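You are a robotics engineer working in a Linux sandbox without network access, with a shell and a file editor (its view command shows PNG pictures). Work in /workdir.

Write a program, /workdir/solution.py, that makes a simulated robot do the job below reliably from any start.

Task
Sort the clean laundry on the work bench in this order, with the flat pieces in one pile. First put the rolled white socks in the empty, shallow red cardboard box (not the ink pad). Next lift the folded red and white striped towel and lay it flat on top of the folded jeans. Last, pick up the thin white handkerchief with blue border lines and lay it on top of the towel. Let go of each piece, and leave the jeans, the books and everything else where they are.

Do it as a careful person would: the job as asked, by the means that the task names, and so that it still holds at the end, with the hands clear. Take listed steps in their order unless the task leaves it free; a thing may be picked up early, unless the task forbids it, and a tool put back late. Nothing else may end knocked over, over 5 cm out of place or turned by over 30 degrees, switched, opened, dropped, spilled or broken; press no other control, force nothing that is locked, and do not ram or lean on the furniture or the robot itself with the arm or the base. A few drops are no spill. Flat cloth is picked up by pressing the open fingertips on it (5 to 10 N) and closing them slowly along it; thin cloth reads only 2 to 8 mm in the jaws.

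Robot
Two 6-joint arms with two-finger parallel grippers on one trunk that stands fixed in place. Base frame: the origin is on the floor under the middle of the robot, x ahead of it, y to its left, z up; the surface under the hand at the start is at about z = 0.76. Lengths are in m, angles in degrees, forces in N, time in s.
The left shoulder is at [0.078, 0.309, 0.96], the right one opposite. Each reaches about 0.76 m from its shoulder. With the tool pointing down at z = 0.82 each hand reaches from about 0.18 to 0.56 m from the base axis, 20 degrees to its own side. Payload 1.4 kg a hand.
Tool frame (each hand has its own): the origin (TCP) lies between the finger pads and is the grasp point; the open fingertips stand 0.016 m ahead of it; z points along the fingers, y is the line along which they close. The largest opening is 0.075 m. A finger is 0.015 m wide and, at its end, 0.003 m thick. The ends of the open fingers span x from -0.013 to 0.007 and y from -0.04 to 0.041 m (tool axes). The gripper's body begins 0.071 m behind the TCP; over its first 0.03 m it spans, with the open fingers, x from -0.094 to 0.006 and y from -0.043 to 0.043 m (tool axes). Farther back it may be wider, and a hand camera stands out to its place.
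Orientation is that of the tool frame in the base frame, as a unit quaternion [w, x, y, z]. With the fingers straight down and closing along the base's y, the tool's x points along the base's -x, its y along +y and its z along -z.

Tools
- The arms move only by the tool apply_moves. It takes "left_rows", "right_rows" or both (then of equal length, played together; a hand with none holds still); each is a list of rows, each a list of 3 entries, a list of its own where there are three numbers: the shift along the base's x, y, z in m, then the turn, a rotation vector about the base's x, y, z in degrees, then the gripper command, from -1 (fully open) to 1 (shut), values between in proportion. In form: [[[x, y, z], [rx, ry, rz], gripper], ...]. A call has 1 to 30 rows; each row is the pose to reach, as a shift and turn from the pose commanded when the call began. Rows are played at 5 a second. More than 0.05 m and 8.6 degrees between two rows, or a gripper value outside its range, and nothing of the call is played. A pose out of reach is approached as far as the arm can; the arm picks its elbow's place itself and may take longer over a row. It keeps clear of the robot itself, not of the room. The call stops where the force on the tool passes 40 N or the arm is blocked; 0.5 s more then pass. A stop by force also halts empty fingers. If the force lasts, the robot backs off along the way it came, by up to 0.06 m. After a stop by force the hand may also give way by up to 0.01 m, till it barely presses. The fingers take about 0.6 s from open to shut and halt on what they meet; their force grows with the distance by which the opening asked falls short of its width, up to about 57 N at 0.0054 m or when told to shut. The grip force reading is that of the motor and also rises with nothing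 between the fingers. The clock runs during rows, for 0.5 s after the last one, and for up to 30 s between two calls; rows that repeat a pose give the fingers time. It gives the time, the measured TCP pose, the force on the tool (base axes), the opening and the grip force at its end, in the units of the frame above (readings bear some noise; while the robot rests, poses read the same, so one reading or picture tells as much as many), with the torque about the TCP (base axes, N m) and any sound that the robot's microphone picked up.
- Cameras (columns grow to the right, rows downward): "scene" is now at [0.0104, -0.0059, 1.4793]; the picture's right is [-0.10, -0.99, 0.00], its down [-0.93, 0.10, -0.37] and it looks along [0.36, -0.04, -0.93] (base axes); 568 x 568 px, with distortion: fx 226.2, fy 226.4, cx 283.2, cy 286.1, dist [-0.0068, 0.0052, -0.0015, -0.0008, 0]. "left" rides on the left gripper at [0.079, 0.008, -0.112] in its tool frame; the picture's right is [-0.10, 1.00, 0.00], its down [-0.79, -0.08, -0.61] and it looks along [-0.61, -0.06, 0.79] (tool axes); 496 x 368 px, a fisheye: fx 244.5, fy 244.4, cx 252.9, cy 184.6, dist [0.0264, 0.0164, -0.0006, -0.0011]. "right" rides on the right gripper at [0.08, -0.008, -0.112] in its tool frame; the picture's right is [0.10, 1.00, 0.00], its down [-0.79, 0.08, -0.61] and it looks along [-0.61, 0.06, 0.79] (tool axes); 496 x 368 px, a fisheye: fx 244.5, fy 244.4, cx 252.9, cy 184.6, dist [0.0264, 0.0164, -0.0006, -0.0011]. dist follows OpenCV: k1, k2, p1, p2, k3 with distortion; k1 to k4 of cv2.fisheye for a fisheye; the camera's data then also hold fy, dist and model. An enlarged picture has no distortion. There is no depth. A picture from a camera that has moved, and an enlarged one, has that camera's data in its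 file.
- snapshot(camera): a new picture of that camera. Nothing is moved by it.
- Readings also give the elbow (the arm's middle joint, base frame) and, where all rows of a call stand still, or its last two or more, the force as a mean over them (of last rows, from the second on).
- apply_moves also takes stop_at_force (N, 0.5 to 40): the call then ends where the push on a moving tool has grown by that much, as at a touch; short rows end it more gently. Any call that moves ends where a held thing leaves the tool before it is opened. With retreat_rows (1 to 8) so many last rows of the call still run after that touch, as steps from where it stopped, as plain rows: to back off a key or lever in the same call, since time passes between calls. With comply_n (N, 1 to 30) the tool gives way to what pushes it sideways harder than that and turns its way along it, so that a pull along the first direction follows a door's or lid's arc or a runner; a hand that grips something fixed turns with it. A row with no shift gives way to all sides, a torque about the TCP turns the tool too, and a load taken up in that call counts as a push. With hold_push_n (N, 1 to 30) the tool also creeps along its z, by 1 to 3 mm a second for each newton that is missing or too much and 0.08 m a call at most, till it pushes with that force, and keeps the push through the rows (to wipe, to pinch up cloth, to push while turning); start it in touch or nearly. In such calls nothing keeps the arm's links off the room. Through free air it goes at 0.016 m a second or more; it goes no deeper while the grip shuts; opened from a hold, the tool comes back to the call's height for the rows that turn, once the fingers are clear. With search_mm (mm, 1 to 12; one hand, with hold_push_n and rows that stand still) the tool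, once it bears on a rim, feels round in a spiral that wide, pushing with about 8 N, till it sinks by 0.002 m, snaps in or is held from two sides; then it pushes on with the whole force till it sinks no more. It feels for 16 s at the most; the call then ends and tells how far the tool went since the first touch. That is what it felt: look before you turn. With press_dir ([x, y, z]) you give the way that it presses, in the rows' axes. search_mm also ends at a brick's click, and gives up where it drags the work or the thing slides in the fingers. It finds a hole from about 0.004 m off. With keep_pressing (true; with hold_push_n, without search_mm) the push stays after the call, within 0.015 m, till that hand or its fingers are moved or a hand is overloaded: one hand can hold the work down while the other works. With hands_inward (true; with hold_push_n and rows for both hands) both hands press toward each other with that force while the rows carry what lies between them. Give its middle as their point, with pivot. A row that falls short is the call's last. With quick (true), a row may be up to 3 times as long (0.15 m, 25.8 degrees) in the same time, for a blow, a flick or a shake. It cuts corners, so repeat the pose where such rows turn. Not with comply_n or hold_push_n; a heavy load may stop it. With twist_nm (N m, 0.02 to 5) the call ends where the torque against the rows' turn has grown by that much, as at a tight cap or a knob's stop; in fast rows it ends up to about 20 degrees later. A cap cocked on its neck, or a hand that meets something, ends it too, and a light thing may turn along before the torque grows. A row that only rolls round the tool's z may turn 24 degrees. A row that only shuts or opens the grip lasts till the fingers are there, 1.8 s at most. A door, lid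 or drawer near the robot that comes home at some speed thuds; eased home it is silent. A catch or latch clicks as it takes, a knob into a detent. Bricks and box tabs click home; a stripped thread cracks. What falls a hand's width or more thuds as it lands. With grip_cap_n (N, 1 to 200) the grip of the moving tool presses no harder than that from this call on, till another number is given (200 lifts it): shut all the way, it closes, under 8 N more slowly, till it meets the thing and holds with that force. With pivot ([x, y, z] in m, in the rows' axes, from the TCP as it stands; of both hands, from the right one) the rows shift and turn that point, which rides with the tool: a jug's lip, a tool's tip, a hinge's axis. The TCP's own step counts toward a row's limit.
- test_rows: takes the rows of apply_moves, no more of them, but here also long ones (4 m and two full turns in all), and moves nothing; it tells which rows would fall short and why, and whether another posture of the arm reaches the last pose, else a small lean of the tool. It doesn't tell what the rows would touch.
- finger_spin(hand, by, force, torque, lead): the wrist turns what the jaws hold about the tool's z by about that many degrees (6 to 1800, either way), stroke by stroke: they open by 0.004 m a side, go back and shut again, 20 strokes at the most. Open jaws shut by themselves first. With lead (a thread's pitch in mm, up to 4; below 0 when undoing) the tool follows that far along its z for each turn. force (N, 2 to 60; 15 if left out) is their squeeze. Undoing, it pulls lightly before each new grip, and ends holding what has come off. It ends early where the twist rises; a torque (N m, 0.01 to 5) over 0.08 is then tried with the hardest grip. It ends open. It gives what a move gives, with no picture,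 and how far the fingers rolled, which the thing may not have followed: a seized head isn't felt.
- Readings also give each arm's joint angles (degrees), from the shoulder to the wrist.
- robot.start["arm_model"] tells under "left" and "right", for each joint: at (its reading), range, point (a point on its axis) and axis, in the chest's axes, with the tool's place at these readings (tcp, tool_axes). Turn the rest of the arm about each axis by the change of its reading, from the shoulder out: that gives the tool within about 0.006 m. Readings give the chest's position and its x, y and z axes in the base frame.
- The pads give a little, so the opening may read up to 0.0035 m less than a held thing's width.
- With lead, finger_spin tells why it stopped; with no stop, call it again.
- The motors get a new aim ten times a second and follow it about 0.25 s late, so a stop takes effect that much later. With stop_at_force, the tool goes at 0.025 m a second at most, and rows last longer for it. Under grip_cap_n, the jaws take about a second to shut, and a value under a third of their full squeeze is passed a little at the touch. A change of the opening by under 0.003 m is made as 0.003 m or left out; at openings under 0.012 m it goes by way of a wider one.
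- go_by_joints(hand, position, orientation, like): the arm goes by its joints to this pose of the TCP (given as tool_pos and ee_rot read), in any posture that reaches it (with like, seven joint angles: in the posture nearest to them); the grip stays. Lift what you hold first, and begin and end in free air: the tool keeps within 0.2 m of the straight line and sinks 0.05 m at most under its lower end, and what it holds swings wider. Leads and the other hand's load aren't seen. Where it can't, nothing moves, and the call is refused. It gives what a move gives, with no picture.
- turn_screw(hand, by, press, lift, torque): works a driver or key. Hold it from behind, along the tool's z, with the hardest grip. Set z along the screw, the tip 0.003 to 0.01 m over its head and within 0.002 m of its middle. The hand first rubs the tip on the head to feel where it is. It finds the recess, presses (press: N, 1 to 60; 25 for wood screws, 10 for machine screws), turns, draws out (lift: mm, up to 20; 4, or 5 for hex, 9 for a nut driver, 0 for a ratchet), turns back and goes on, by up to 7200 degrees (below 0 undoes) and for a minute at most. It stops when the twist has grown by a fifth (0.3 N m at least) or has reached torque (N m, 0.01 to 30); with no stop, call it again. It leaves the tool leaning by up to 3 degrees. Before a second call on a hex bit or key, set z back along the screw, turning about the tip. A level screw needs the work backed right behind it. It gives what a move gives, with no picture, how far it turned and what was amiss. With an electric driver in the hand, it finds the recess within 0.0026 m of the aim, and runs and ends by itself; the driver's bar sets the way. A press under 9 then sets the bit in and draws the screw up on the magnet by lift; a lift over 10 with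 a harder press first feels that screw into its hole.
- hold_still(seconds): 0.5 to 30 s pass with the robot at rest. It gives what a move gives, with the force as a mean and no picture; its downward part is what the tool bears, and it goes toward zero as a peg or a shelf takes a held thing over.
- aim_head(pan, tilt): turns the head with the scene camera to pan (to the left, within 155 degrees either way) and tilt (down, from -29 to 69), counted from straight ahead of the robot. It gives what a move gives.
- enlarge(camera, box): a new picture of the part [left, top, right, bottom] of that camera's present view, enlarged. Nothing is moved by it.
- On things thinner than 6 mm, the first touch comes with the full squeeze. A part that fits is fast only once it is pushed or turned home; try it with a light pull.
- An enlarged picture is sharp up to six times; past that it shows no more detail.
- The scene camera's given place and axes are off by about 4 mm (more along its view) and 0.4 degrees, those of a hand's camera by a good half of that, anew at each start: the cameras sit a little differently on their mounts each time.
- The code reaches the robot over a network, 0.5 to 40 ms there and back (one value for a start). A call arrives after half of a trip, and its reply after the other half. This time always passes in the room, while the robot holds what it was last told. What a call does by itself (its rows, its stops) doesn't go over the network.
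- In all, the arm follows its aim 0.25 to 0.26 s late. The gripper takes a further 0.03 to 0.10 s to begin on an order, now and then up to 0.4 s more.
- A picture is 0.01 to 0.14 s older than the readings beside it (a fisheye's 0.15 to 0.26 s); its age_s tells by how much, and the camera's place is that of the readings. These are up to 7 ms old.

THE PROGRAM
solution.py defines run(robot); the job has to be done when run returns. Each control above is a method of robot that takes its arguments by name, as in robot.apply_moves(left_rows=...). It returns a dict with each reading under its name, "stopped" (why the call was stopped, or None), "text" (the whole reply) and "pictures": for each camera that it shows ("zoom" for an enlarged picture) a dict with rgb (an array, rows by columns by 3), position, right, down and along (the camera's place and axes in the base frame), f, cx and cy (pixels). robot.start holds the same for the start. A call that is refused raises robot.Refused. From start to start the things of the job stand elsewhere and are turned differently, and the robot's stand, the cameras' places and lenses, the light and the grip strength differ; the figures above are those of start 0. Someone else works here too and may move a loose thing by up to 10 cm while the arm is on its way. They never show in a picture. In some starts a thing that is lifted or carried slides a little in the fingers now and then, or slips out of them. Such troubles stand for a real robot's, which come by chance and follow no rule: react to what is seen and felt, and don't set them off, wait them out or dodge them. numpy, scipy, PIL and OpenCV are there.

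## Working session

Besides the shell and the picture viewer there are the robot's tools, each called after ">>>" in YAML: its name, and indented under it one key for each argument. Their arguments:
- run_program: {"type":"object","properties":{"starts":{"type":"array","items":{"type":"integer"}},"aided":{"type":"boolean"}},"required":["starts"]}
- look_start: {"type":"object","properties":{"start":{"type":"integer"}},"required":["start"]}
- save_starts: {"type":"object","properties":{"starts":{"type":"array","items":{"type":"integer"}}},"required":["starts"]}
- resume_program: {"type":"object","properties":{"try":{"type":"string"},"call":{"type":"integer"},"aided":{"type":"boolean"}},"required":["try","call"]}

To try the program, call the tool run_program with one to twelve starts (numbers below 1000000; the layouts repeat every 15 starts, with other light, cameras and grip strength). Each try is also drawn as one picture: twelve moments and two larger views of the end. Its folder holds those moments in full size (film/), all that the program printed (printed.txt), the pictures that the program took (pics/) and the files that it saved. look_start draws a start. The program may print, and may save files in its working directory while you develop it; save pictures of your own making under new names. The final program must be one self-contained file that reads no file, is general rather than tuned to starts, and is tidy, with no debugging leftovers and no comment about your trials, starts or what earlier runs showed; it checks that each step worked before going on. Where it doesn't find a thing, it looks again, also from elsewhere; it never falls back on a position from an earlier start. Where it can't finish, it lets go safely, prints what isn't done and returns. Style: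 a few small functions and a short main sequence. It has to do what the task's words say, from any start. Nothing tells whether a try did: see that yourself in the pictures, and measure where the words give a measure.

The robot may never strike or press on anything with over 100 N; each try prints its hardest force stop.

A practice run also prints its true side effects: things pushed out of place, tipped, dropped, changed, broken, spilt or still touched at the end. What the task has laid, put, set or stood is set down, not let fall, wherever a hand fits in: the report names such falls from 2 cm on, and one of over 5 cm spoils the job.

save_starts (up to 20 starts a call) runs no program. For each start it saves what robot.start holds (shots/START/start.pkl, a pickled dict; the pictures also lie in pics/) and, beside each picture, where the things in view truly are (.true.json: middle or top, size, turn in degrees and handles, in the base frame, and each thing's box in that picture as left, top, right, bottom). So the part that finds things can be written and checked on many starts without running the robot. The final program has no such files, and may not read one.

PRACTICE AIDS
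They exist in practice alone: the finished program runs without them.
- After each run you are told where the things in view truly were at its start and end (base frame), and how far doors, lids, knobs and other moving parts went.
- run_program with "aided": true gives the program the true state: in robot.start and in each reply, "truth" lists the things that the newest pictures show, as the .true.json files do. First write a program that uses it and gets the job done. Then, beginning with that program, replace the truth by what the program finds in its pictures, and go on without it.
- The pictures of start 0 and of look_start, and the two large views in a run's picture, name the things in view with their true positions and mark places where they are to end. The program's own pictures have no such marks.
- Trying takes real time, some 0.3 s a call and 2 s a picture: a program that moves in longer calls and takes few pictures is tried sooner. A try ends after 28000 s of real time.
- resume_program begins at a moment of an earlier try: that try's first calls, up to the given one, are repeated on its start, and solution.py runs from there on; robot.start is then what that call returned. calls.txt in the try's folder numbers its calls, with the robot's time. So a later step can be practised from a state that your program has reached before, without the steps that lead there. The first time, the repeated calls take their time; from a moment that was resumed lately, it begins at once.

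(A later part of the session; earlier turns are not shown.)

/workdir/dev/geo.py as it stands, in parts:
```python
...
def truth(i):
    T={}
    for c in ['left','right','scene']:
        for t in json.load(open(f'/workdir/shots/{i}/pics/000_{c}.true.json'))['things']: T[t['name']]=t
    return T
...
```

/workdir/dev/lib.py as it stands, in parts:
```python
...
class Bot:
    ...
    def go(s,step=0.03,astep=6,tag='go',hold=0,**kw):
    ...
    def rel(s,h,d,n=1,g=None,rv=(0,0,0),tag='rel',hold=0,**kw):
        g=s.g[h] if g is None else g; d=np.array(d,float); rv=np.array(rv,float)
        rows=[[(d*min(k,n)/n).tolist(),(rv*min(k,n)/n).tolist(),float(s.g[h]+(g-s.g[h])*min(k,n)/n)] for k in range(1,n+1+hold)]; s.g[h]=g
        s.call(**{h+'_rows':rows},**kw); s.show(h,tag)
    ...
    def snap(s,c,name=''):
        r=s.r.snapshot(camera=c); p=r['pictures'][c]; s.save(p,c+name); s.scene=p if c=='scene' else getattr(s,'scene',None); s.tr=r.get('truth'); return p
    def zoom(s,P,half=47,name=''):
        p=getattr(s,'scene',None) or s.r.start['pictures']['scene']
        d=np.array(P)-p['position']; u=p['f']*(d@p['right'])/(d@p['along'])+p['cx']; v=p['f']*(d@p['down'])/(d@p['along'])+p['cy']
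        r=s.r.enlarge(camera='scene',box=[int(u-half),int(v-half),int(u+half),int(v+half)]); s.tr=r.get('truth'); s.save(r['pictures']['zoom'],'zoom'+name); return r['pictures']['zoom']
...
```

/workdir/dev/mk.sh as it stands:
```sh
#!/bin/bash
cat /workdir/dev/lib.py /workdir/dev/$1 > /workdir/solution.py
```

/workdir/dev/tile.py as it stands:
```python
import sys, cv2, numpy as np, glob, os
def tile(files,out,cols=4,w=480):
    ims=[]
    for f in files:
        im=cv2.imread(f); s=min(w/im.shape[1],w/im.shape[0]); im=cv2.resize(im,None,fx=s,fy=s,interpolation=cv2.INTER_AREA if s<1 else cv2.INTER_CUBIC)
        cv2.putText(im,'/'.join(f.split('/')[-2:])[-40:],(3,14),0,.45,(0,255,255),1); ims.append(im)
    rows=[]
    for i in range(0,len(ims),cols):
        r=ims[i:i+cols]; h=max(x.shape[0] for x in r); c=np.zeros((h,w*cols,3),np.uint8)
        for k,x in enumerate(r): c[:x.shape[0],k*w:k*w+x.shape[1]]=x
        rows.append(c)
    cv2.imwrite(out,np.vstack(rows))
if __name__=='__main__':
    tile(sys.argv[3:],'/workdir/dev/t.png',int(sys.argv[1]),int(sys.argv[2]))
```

View /workdir/dev/t.png

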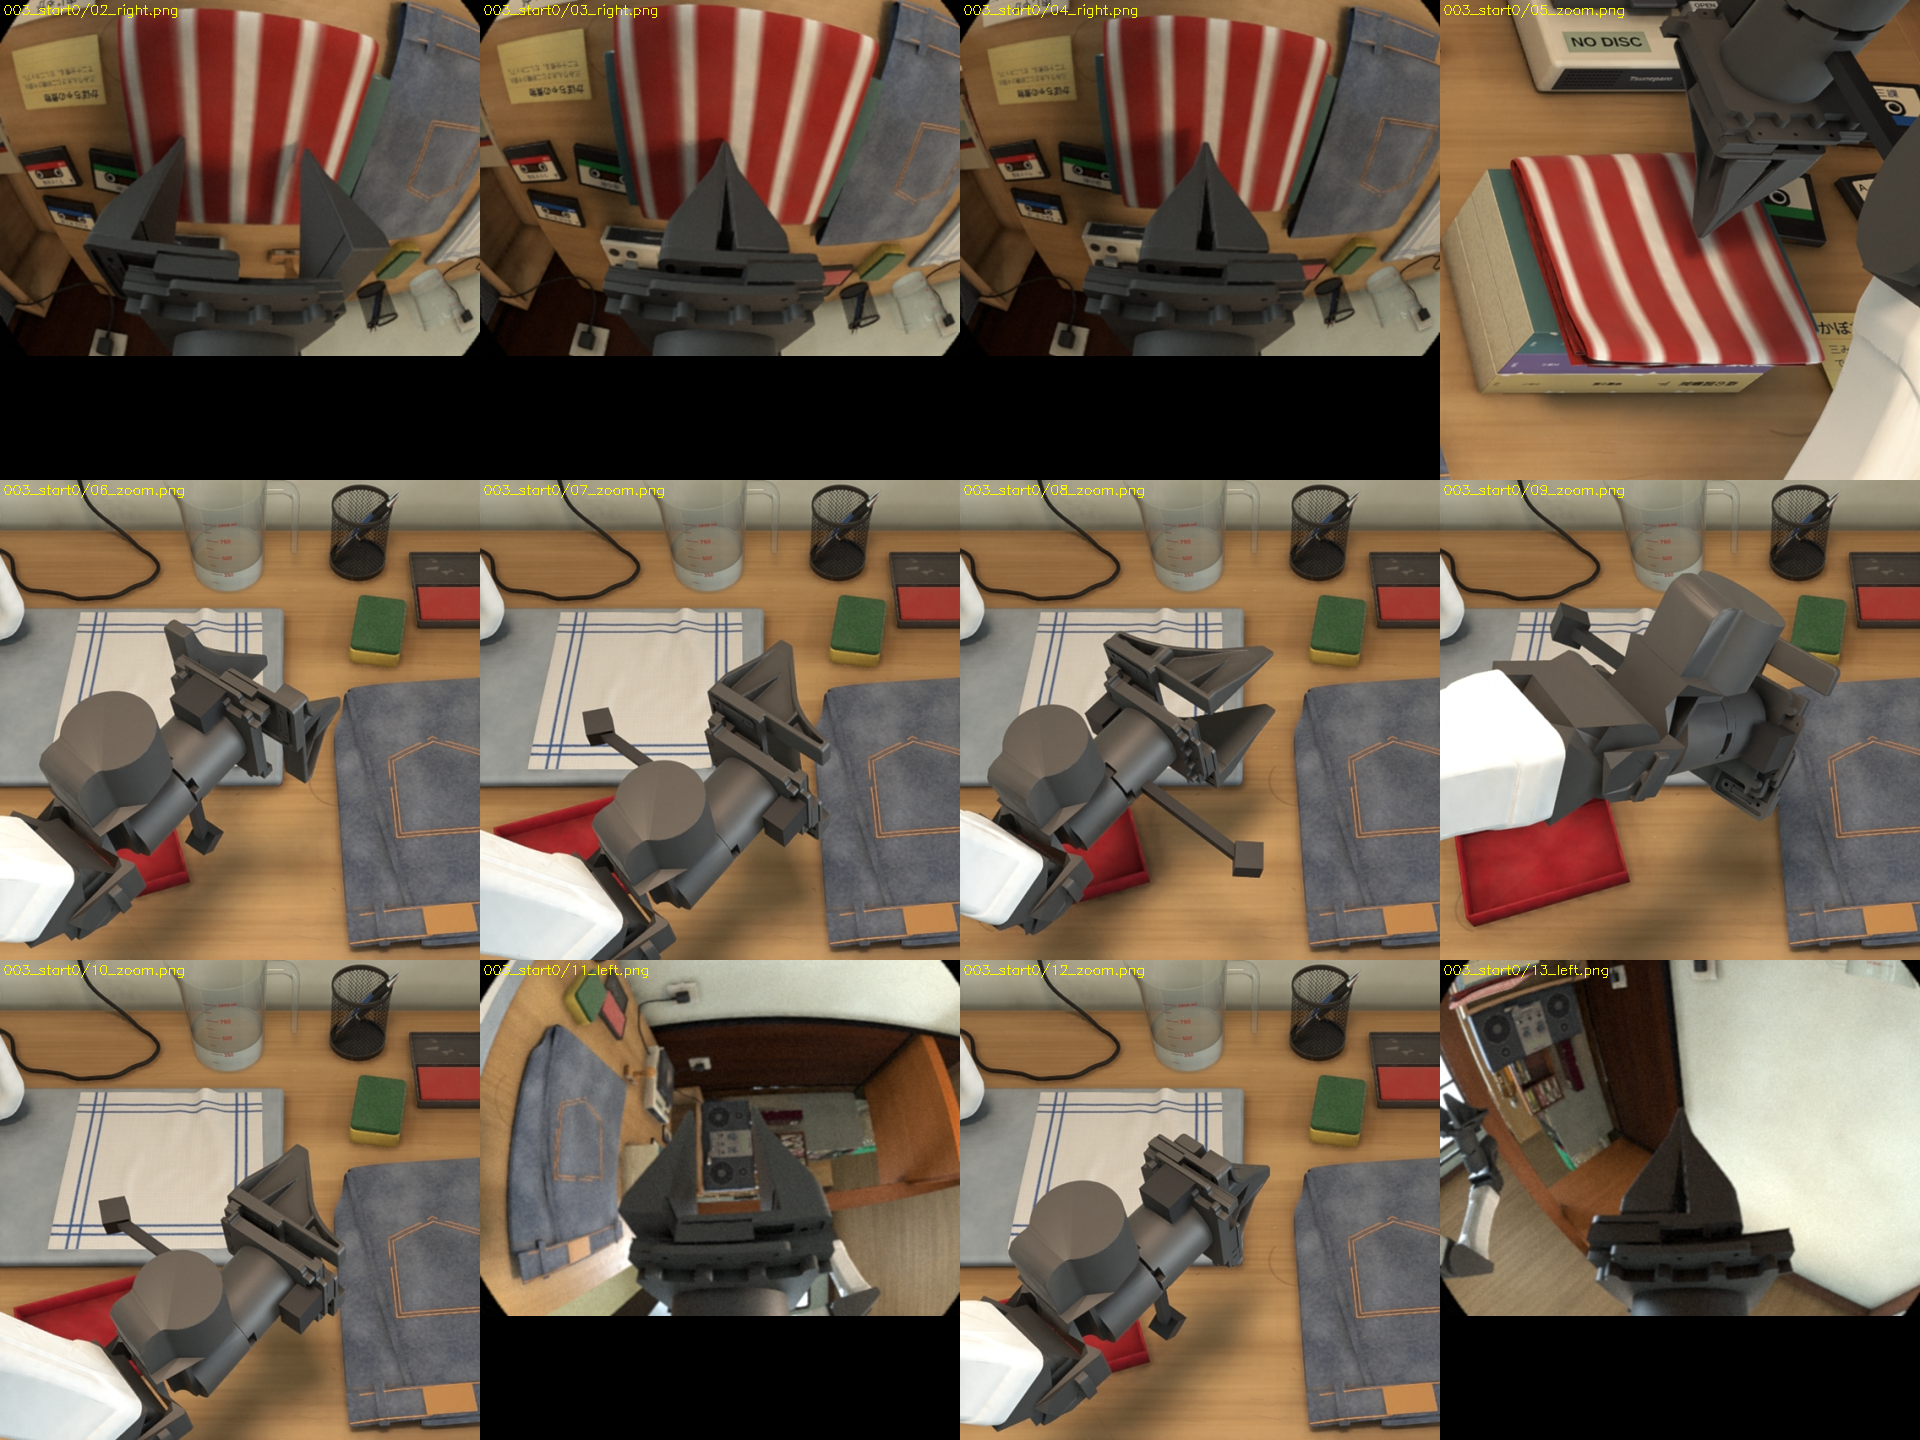

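```bash
cd /workdir; cat >> dev/geo.py <<'E'
DOWN=np.diag([-1.,1,-1])
def ori(yaw=0,pitch=0,roll=0):
    return (Rot.from_euler('z',yaw,degrees=True)*Rot.from_euler('y',-pitch,degrees=True)*Rot.from_matrix(DOWN)*Rot.from_euler('z',roll,degrees=True)).as_matrix()
L1=.264; L2=np.hypot(.245,.06); A2=np.degrees(np.arctan2(.06,.245))
def aik(h,pos,R):
    """analytic ik: returns yaw(az), q2,q3,q4,q5dev,q6, j4 point"""
    S=np.array([.06,.3 if h=='left' else -.3,.96])
    W=pos-.166*R[:,2]-.044*R[:,0]; d=W-S; az=np.arctan2(d[1],d[0])
    e=np.array([np.cos(az),np.sin(az),0]); n=np.array([-e[1],e[0],0]); z=R[:,2]
    q5=np.degrees(np.arcsin(z@n)); p4=np.arctan2(-z[2],z@e)   # dip of link 4
    d4=e*np.cos(p4)+np.array([0,0,-np.sin(p4)])
    J=W-.074*d4; r=(J-S)@e-.02; zz=J[2]-S[2]; D=np.hypot(r,zz)
    c=(D*D-L1*L1-L2*L2)/(2*L1*L2)
    if abs(c)>1: return None
    b=np.arccos(c); q2=np.degrees(np.arctan2(r,zz)-np.arctan2(L2*np.sin(b),L1+L2*np.cos(b))); q3=np.degrees(b)+A2
    q4=np.degrees(p4)+90-q2-q3
    ax5=np.cross(n,d4)  # tool x at zero roll
    q6=np.degrees(np.arctan2(np.cross(ax5,R[:,0])@z,ax5@R[:,0]))
    return np.array([np.degrees(az),q2,q3,q4,q5,q6]),J,W
def margin(q):
    return min(q[1]+88,118-q[1],q[2]-2,175-q[2],88-abs(q[3]),88-abs(q[4]),118-abs(q[5]))
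E
cat > dev/t2.py <<'E'
from geo import *
np.set_printoptions(precision=3,suppress=True,linewidth=200)
print(aik('left',np.array([0.4223,-0.0047,1.0049]),ori(-40.3,90,90)))
print(aik('right',np.array([0.2892,-0.4586,0.8601]),ori(0,60.5,0)))
for i in range(15):
    T=truth(i); t=T['folded tea towel']; a=np.radians(t['yaw']+90); u=np.array([np.cos(a),np.sin(a),0]); v=np.array([-u[1],u[0],0])
    e=np.array(t['centre'])-u*.075
    print('start',i,e)
    for roll in (90,-90):
      for dip in (10,20,30):
        s=''
        for psi in (-45,-30,-15,0,15,30,45):
            r=aik('right',e,ori(np.degrees(a)+psi,90-dip,roll))
            s+= '      --        ' if r is None else f' {margin(r[0]):4.0f}(r{np.hypot(r[2][0]-.06,r[2][1]+.3)*100:2.0f} e{r[0][2]:3.0f})'
        if i in (0,3,9,12,13): print('   ',roll,dip,s)
E
cd dev; python3 t2.py
```

```text
(array([-48.09 ,  16.329, 143.163, -69.492,   7.79 ,  90.   ]), array([0.218, 0.124, 1.005]), array([0.267, 0.069, 1.005]))
(array([-56.147, -11.18 , 162.492, -15.868,  46.286, -36.282]), array([ 0.137, -0.415,  1.033]), array([ 0.166, -0.459,  0.98 ]))
start 0 [ 0.341 -0.457  0.858]
    90 10   -49(r15 e175)  -43(r16 e173)  -25(r19 e168)   -3(r23 e160)   15(r28 e148)    8(r32 e123)    6(r36 e 92)
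    90 20   -11(r16 e178)   -7(r17 e175)    6(r20 e169)   16(r24 e159)   23(r28 e145)   18(r32 e124)   21(r36 e101)
    90 30     1(r17 e174)    4(r18 e171)   10(r21 e165)   21(r24 e154)   33(r28 e140)   28(r32 e123)   29(r36 e105)
    -90 10   -23(r20 e167)  -41(r17 e173)  -49(r15 e175)  -37(r16 e174)   -3(r19 e168)  -60(r23 e146)   -3(r28 e117)
    -90 20     7(r20 e168)   -6(r17 e175)  -12(r16 e178)   -0(r17 e175)  -12(r20 e167)  -56(r23 e147)  -25(r27 e124)
    -90 30    11(r21 e164)    4(r18 e171)    1(r17 e174)    4(r18 e171)  -18(r20 e162)  -52(r23 e146)  -39(r27 e128)
start 1 [ 0.374 -0.313  0.858]
start 2 [ 0.419 -0.466  0.858]
start 3 [ 0.327 -0.287  0.858]
    90 10   -25(r15 e174)  -67(r12 e181)  -95(r10 e181)  -83(r11 e180)  -48(r14 e177)   -9(r19 e170)   11(r23 e157)
    90 20   -34(r15 e171)  -11(r12 e186)  -70(r11 e189)  -46(r12 e187)   -5(r15 e180)    6(r19 e169)   20(r23 e153)
    90 30   -34(r16 e168)   -6(r13 e181)  -11(r12 e186)   -8(r13 e183)   -0(r16 e175)   11(r19 e164)   25(r23 e150)
    -90 10     9(r24 e151)    1(r20 e168)  -40(r15 e176)  -77(r12 e180)  -95(r10 e181)  -78(r11 e181)  -10(r14 e178)
    -90 20    19(r24 e148)    9(r20 e166)   -3(r16 e178)  -35(r12 e186)  -71(r11 e189)  -27(r11 e187)  -23(r14 e176)
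    -90 30    29(r24 e146)   14(r20 e161)    2(r16 e173)   -7(r13 e182)  -11(r12 e186)   -7(r12 e182)  -26(r15 e171)
start 4 [ 0.291 -0.383  0.858]
start 5 [ 0.349 -0.305  0.858]
start 6 [ 0.339 -0.398  0.858]
start 7 [ 0.363 -0.339  0.858]
start 8 [ 0.311 -0.39   0.858]
start 9 [ 0.315 -0.511  0.858]
    90 10   -43(r16 e173)  -34(r18 e170)  -17(r21 e164)    6(r25 e155)   13(r30 e142)    8(r34 e111)   -4(r38 e 83)
    90 20    -8(r17 e175)   -1(r19 e172)   11(r22 e164)   22(r26 e153)   21(r30 e138)   18(r34 e115)   16(r38 e 92)
    90 30     3(r18 e172)    7(r20 e168)   15(r23 e160)   26(r26 e149)   31(r30 e134)   28(r34 e116)   27(r38 e 97)
    -90 10   -26(r20 e168)  -40(r17 e172)  -42(r16 e173)  -26(r18 e171)   -4(r21 e164)  -42(r25 e134)    2(r30 e110)
    -90 20     7(r20 e168)   -6(r18 e174)   -6(r17 e175)    3(r18 e172)  -20(r21 e161)  -56(r25 e138)  -19(r30 e116)
    -90 30    11(r21 e164)    5(r19 e170)    3(r18 e172)    0(r19 e167)  -26(r22 e156)  -60(r25 e139)  -33(r29 e121)
start 10 [ 0.36  -0.31   0.858]
start 11 [ 0.338 -0.422  0.858]
start 12 [ 0.305 -0.334  0.858]
    90 10   -59(r11 e184) -153(r 8 e181) -156(r 8 e181)  -73(r12 e181)  -23(r16 e176)   11(r20 e163)    9(r24 e135)
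    90 20   -11(r11 e186) -132(r 9 e191) -113(r 9 e190)  -23(r12 e186)   -0(r16 e175)   15(r20 e160)   18(r24 e140)
    90 30   -14(r12 e180)  -13(r10 e188)  -13(r10 e188)   -6(r13 e181)    5(r17 e170)   18(r21 e157)   28(r24 e141)
    -90 10     8(r19 e167)  -33(r15 e177)  -82(r11 e181) -153(r 8 e180) -156(r 8 e181)  -32(r12 e184)  -28(r16 e154)
    -90 20    12(r19 e163)   -3(r15 e178)  -39(r11 e188) -141(r 9 e190) -124(r 9 e192)  -18(r12 e183)  -51(r16 e160)
    -90 30    16(r20 e159)    2(r16 e173)   -8(r12 e183)  -14(r10 e189)  -13(r10 e188)  -21(r12 e178)  -61(r16 e161)
start 13 [ 0.287 -0.395  0.858]
    90 10  -161(r 9 e182) -150(r 8 e180)  -92(r10 e181)  -44(r14 e179)    5(r18 e170)    8(r23 e148)   13(r27 e122)
    90 20  -102(r 9 e192) -133(r 9 e190)  -61(r11 e189)   -5(r14 e180)    8(r18 e167)   18(r23 e148)   20(r27 e129)
    90 30   -11(r10 e186)  -14(r10 e189)  -10(r12 e185)   -0(r15 e175)   12(r19 e163)   27(r23 e148)   29(r27 e132)
    -90 10   -11(r17 e174)  -63(r12 e180) -160(r 9 e181) -150(r 8 e180)  -80(r10 e184)  -57(r14 e169)   -3(r18 e142)
    -90 20     3(r17 e172)  -10(r13 e184) -100(r10 e190) -129(r 8 e191)  -14(r10 e189)  -50(r14 e170)  -26(r18 e148)
    -90 30     7(r17 e168)   -4(r14 e179)  -12(r11 e187)  -14(r10 e189)   -8(r11 e183)  -44(r14 e168)  -43(r18 e151)
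start 14 [ 0.347 -0.399  0.858]
```

```bash
cd /workdir; cat > dev/e3.py <<'E'
def run(robot):
    b=Bot(robot)
    b.go(left=([.22,.48,1.02],ori(30,10)),right=([.22,-.54,1.03],ori(-40,15)))
    robot.aim_head(pan=0,tilt=60)
    b.snap('scene'); T={t['name']:t for t in b.tr}
    c=np.array(T['handkerchief']['centre']); j=np.array(T['folded jeans']['centre'])
    R=ori(-14,25)
    b.go(left=(c+[0,0,.12],R))
    b.go(left=(c+[0,0,.035],R))
    b.rel('left',[0,0,-.04],8,stop_at_force=6)
    b.rel('left',[0,0,0],5,hold_push_n=7)
    b.snap('left')
    b.rel('left',[0,0,0],15,g=1,hold=3,hold_push_n=7)
    b.snap('left'); print(b.T('handkerchief'))
    b.rel('left',[0,0,.08],5)
    b.snap('left'); b.zoom(c,60); print(b.T('handkerchief'))
    b.rel('left',[-.05,0,.15],8)
    b.snap('left'); b.zoom(c+[0,0,.1],60); print(b.T('handkerchief'))
    R=ori(-50,30)
    b.go(left=(j+[0,0,.23],R),step=.02)
    b.snap('right'); b.zoom(j+[0,0,.1],60); print(b.T('handkerchief'))
    b.go(left=(j+[0,0,.05],R),step=.01)
    b.snap('left'); b.zoom(j,60); print(b.T('handkerchief'))
    b.rel('left',[0,0,0],5,g=-1)
    b.rel('left',[0,0,.12],5)
    b.go(left=([.22,.48,1.02],ori(30,10)))
    b.zoom(j,60); print(b.T('handkerchief'))
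E
dev/mk.sh e3.py
```

```text
(no output)
```

>>> run_program:
  starts: [0]
  aided: true

```text
start 0: the program ran to its end; ended at 50 s after 26 calls; force stops 0; side effects: none; picture: runs/004_start0/film.png
truly, at the start (base frame, m): rolled socks middle [0.379, 0.4, 0.79], turned -140.0 degrees; red box top [0.373, 0.214, 0.764], turned -162.0 degrees; folded tea towel middle [0.416, -0.457, 0.858], turned -90.0 degrees; folded jeans middle [0.444, -0.179, 0.776], turned 95.0 degrees; handkerchief middle [0.607, 0.167, 0.779], its own corners [[0.481, 0.291, 0.779], [0.485, 0.042, 0.78], [0.733, 0.049, 0.779], [0.73, 0.29, 0.781]], 100% lying open; book middle [0.426, -0.449, 0.835], turned -90.0 degrees; book middle [0.426, -0.449, 0.805], turned -90.0 degrees; book middle [0.426, -0.449, 0.775], turned -90.0 degrees; red card box middle [0.373, 0.214, 0.773], turned -162.0 degrees; iron middle [0.68, 0.407, 0.921], turned -98.0 degrees; right bench drawer middle [0.415, -0.434, 0.645], slid to 0.0 (shut 0.0, open 0.32); iron heat dial middle [0.68, 0.404, 0.909], turned to 0.0 degrees (shut 0.0, open 270.0); rubber stamp middle [0.675, -0.357, 0.799], turned -90.0 degrees; table ironing board middle [0.606, 0.268, 0.769], turned -90.0 degrees; sponge middle [0.704, -0.107, 0.776]
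truly, at the end (base frame, m): rolled socks middle [0.379, 0.4, 0.79], turned -140.0 degrees; red box top [0.373, 0.214, 0.764], turned -162.0 degrees; folded tea towel middle [0.416, -0.457, 0.858], turned -90.0 degrees; folded jeans middle [0.444, -0.179, 0.776], turned 95.0 degrees; handkerchief middle [0.476, -0.126, 0.801], its own corners [[0.544, -0.036, 0.799], [0.455, -0.043, 0.793], [0.503, -0.122, 0.793], [0.561, -0.081, 0.794]], 33% lying open; book middle [0.426, -0.449, 0.835], turned -90.0 degrees; recipe card middle [0.282, -0.669, 0.761], turned -90.0 degrees; book middle [0.426, -0.449, 0.805], turned -90.0 degrees; book middle [0.426, -0.449, 0.775], turned -90.0 degrees; recipe card middle [0.387, -0.669, 0.761], turned -90.0 degrees; cassette middle [0.522, -0.598, 0.764], turned -100.0 degrees; red card box middle [0.373, 0.214, 0.773], turned -162.0 degrees; right bench drawer middle [0.415, -0.434, 0.645], slid to 0.0 (shut 0.0, open 0.32); cassette middle [0.518, -0.728, 0.764], turned -82.0 degrees
truly, parts that move: right bench drawer slides from 0 (shut) to 320 (open) mm: 0 at the start, 0 to 0 on the way, 0 at the end; iron heat dial turns from 0 (shut) to 270 (open) degrees: 0 at the start, 0 to 0 on the way, 0 at the end; left bench drawer slides from 0 (shut) to 320 (open) mm: 0 at the start, 0 to 0 on the way, 0 at the end
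817], [0.514, 0.136, 0.83], [0.624, 0.085, 0.855]], 'top_z': 0.938, 'own_corners': [[0.584, 0.207, 0.779], [0.546, 0.124, 0.783], [0.631, 0.111, 0.801], [0.645, 0.167, 0.78]], 'lies_open': 0.16}
go         t=35.8 left pos [0.5234 0.0097 0.983 ] z [ 0.417 -0.249 -0.874] y [ 0.497  0.868 -0.01 ] F [-0.1, 1.3, 1.1] w 0.002 gf 56.8 q [32.1, 58.0, 0.0, 18.7, 74.2, 90.6, 2.1] None
      ! left hand out of reach, approached as far as the arm can: row 9 (row 9: the arm can't take that pose from this posture; short by 0.01 m and 1.0 degrees)
{'name': 'handkerchief', 'centre': [0.529, -0.003, 0.91], 'corners': [[0.614, -0.008, 0.935], [0.529, 0.052, 0.868], [0.446, 0.017, 0.883], [0.539, -0.073, 0.907]], 'top_z': 0.989, 'own_corners': [[0.555, 0.011, 0.818], [0.478, -0.007, 0.83], [0.549, -0.044, 0.853], [0.587, 0.004, 0.836]], 'lies_open': 0.15}
go         t=41.3 left pos [ 0.4511 -0.1629  0.8383] z [ 0.331 -0.372 -0.867] y [ 0.743  0.669 -0.002] F [-0.8, 1.9, 0.1] w 0.002 gf 56.6 q [49.9, 76.2, 0.0, 17.2, 56.8, 90.8, 1.7] None
      ! left hand out of reach, approached as far as the arm can: row 25 (row 25: the arm is stretched; short by 0.011 m and 1.0 degrees)
{'name': 'handkerchief', 'centre': [0.476, -0.126, 0.805], 'corners': [[0.543, -0.182, 0.814], [0.545, -0.037, 0.799], [0.387, -0.079, 0.798], [0.47, -0.2, 0.817]], 'top_z': 0.844, 'own_corners': [[0.545, -0.037, 0.799], [0.455, -0.043, 0.793], [0.503, -0.122, 0.793], [0.561, -0.082, 0.793]], 'lies_open': 0.32}
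rel        t=43.8 left pos [ 0.4508 -0.1653  0.8386] z [ 0.331 -0.378 -0.864] y [ 0.75   0.661 -0.002] F [-1.5, 2.0, 0.4] w 0.0749 gf 0.1 q [50.0, 76.8, 0.0, 15.9, 57.1, 90.6, 1.3] None
rel        t=44.5 left pos [ 0.448  -0.1618  0.8398] z [ 0.32  -0.368 -0.873] y [ 0.751  0.66  -0.002] F [-0.7, 0.5, -0.1] w 0.0749 gf 0.2 q [50.0, 76.7, 0.0, 15.5, 58.5, 90.6, 1.3] None
      ! left hand out of reach, approached as far as the arm can: row 1 (row 1: the arm is stretched; short by 0.015 m and 0.0 degrees)
go         t=49.9 left pos [0.2206 0.4776 1.0212] z [ 0.157  0.091 -0.983] y [-0.497  0.868  0.001] F [-2.3, -3.7, -3.6] w 0.0749 gf 0.0 q [-46.9, -6.4, 0.0, 100.3, 76.0, 87.1, -16.8] None
{'name': 'handkerchief', 'centre': [0.476, -0.126, 0.801], 'corners': [[0.543, -0.183, 0.808], [0.544, -0.036, 0.799], [0.385, -0.079, 0.795], [0.466, -0.202, 0.802]], 'top_z': 0.833, 'own_corners': [[0.544, -0.036, 0.799], [0.455, -0.043, 0.793], [0.503, -0.122, 0.793], [0.561, -0.081, 0.794]], 'lies_open': 0.33}
```

```bash
cd /workdir; R=$(ls -d runs/* | tail -1); cut -c1-330 $R/printed.txt; python3 dev/tile.py 4 480 $R/0[2-9]*.png $R/1*.png
```

```text
go         t=2.9 left pos [0.2195 0.48   1.0168] z [ 0.138  0.079 -0.987] y [-0.491  0.871  0.002] F [-0.6, 0.4, -2.4] w 0.0749 gf 0.1 q [-47.1, -5.1, 0.0, 100.2, 76.2, 87.4, -17.6] None
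go         t=2.9 right pos [ 0.2161 -0.5364  1.0276] z [ 0.187 -0.171 -0.967] y [ 0.645  0.764 -0.011] F [-2.1, 5.0, -3.3] w 0.0749 gf 0.1 q [-56.2, -0.5, 0.0, 93.5, 72.8, 86.5, -15.7] None
go         t=8.5 left pos [0.6093 0.1677 0.9073] z [ 0.433 -0.106 -0.895] y [ 0.226  0.974 -0.006] F [-12.6, 3.1, -3.1] w 0.0749 gf 0.1 q [13.4, 61.0, 0.0, 30.3, 62.2, 89.8, 0.5] None
go         t=9.8 left pos [0.6072 0.1659 0.8168] z [ 0.408 -0.103 -0.907] y [ 0.242  0.97  -0.001] F [-9.3, 2.4, 0.0] w 0.0749 gf 0.0 q [13.7, 61.5, 0.0, 49.7, 43.9, 89.8, -0.2] None
rel        t=11.5 left pos [0.6073 0.1667 0.7964] z [ 0.406 -0.103 -0.908] y [ 0.24   0.971 -0.002] F [-2.4, 0.0, -0.5] w 0.0749 gf 0.1 q [13.6, 62.8, 0.0, 51.8, 40.6, 89.8, -0.2] stopped in row 6 (left hand): the force on the tool changed by as much as was asked; the commanded pose now lies on the row's line, as far along as th
      ! stopped in row 6 (left hand): the force on the tool changed by as much as was asked; the commanded pose now lies on the row's line, as far along as the tool got
rel        t=13.0 left pos [0.614  0.1649 0.7921] z [ 0.412 -0.105 -0.905] y [ 0.241  0.971 -0.003] F [-6.7, 1.9, 1.2] w 0.0749 gf 0.1 q [13.6, 64.8, 0.0, 49.0, 40.9, 89.7, -0.2] None
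rel        t=29.7 left pos [0.6653 0.1517 0.7924] z [ 0.534 -0.13  -0.835] y [0.238 0.971 0.001] F [-2.6, 0.5, 9.5] w 0.002 gf 56.8 q [13.8, 75.7, 0.0, 29.8, 41.2, 90.0, 0.0] None
{'name': 'handkerchief', 'centre': [0.646, 0.153, 0.783], 'corners': [[0.728, 0.027, 0.779], [0.752, 0.27, 0.78], [0.515, 0.251, 0.779], [0.546, 0.06, 0.78]], 'top_z': 0.809, 'own_corners': [[0.515, 0.251, 0.779], [0.546, 0.06, 0.78], [0.728, 0.027, 0.779], [0.752, 0.27, 0.78]], 'lies_open': 0.76}
rel        t=31.2 left pos [0.6323 0.1602 0.8088] z [ 0.405 -0.1   -0.909] y [ 0.238  0.971 -0.001] F [2.2, -1.1, -1.2] w 0.002 gf 56.9 q [13.7, 77.9, 0.0, 18.9, 58.4, 90.0, 0.0] None
{'name': 'handkerchief', 'centre': [0.63, 0.156, 0.784], 'corners': [[0.75, 0.251, 0.781], [0.504, 0.261, 0.779], [0.55, 0.044, 0.779], [0.713, 0.04, 0.779]], 'top_z': 0.813, 'own_corners': [[0.504, 0.261, 0.779], [0.55, 0.044, 0.779], [0.713, 0.04, 0.779], [0.75, 0.251, 0.781]], 'lies_open': 0.74}
rel        t=33.4 left pos [0.5899 0.1603 0.9337] z [ 0.394 -0.099 -0.914] y [ 0.24   0.971 -0.002] F [0.3, 0.9, -2.0] w 0.002 gf 56.7 q [14.8, 63.3, 0.0, 19.0, 73.7, 90.2, 0.8] None
      ! left hand out of reach, approached as far as the arm can: row 8 (row 8: the arm can't take that pose from this posture; short by 0.02 m and 0.0 degrees)
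{'name': 'handkerchief', 'centre': [0.595, 0.152, 0.859], 'corners': [[0.682, 0.164, 0.882], [0.58, 0.222, 0.817], [0.514, 0.136, 0.83], [0.624, 0.085, 0.855]], 'top_z': 0.938, 'own_corners': [[0.584, 0.207, 0.779], [0.546, 0.124, 0.783], [0.631, 0.111, 0.801], [0.645, 0.167, 0.78]], 'lies_open': 0.16}
go         t=35.8 left pos [0.5234 0.0097 0.983 ] z [ 0.417 -0.249 -0.874] y [ 0.497  0.868 -0.01 ] F [-0.1, 1.3, 1.1] w 0.002 gf 56.8 q [32.1, 58.0, 0.0, 18.7, 74.2, 90.6, 2.1] None
      ! left hand out of reach, approached as far as the arm can: row 9 (row 9: the arm can't take that pose from this posture; short by 0.01 m and 1.0 degrees)
{'name': 'handkerchief', 'centre': [0.529, -0.003, 0.91], 'corners': [[0.614, -0.008, 0.935], [0.529, 0.052, 0.868], [0.446, 0.017, 0.883], [0.539, -0.073, 0.907]], 'top_z': 0.989, 'own_corners': [[0.555, 0.011, 0.818], [0.478, -0.007, 0.83], [0.549, -0.044, 0.853], [0.587, 0.004, 0.836]], 'lies_open': 0.15}
go         t=41.3 left pos [ 0.4511 -0.1629  0.8383] z [ 0.331 -0.372 -0.867] y [ 0.743  0.669 -0.002] F [-0.8, 1.9, 0.1] w 0.002 gf 56.6 q [49.9, 76.2, 0.0, 17.2, 56.8, 90.8, 1.7] None
      ! left hand out of reach, approached as far as the arm can: row 25 (row 25: the arm is stretched; short by 0.011 m and 1.0 degrees)
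{'name': 'handkerchief', 'centre': [0.476, -0.126, 0.805], 'corners': [[0.543, -0.182, 0.814], [0.545, -0.037, 0.799], [0.387, -0.079, 0.798], [0.47, -0.2, 0.817]], 'top_z': 0.844, 'own_corners': [[0.545, -0.037, 0.799], [0.455, -0.043, 0.793], [0.503, -0.122, 0.793], [0.561, -0.082, 0.793]], 'lies_open': 0.32}
rel        t=43.8 left pos [ 0.4508 -0.1653  0.8386] z [ 0.331 -0.378 -0.864] y [ 0.75   0.661 -0.002] F [-1.5, 2.0, 0.4] w 0.0749 gf 0.1 q [50.0, 76.8, 0.0, 15.9, 57.1, 90.6, 1.3] None
rel        t=44.5 left pos [ 0.448  -0.1618  0.8398] z [ 0.32  -0.368 -0.873] y [ 0.751  0.66  -0.002] F [-0.7, 0.5, -0.1] w 0.0749 gf 0.2 q [50.0, 76.7, 0.0, 15.5, 58.5, 90.6, 1.3] None
      ! left hand out of reach, approached as far as the arm can: row 1 (row 1: the arm is stretched; short by 0.015 m and 0.0 degrees)
go         t=49.9 left pos [0.2206 0.4776 1.0212] z [ 0.157  0.091 -0.983] y [-0.497  0.868  0.001] F [-2.3, -3.7, -3.6] w 0.0749 gf 0.0 q [-46.9, -6.4, 0.0, 100.3, 76.0, 87.1, -16.8] None
{'name': 'handkerchief', 'centre': [0.476, -0.126, 0.801], 'corners': [[0.543, -0.183, 0.808], [0.544, -0.036, 0.799], [0.385, -0.079, 0.795], [0.466, -0.202, 0.802]], 'top_z': 0.833, 'own_corners': [[0.544, -0.036, 0.799], [0.455, -0.043, 0.793], [0.503, -0.122, 0.793], [0.561, -0.081, 0.794]], 'lies_open': 0.33}
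```

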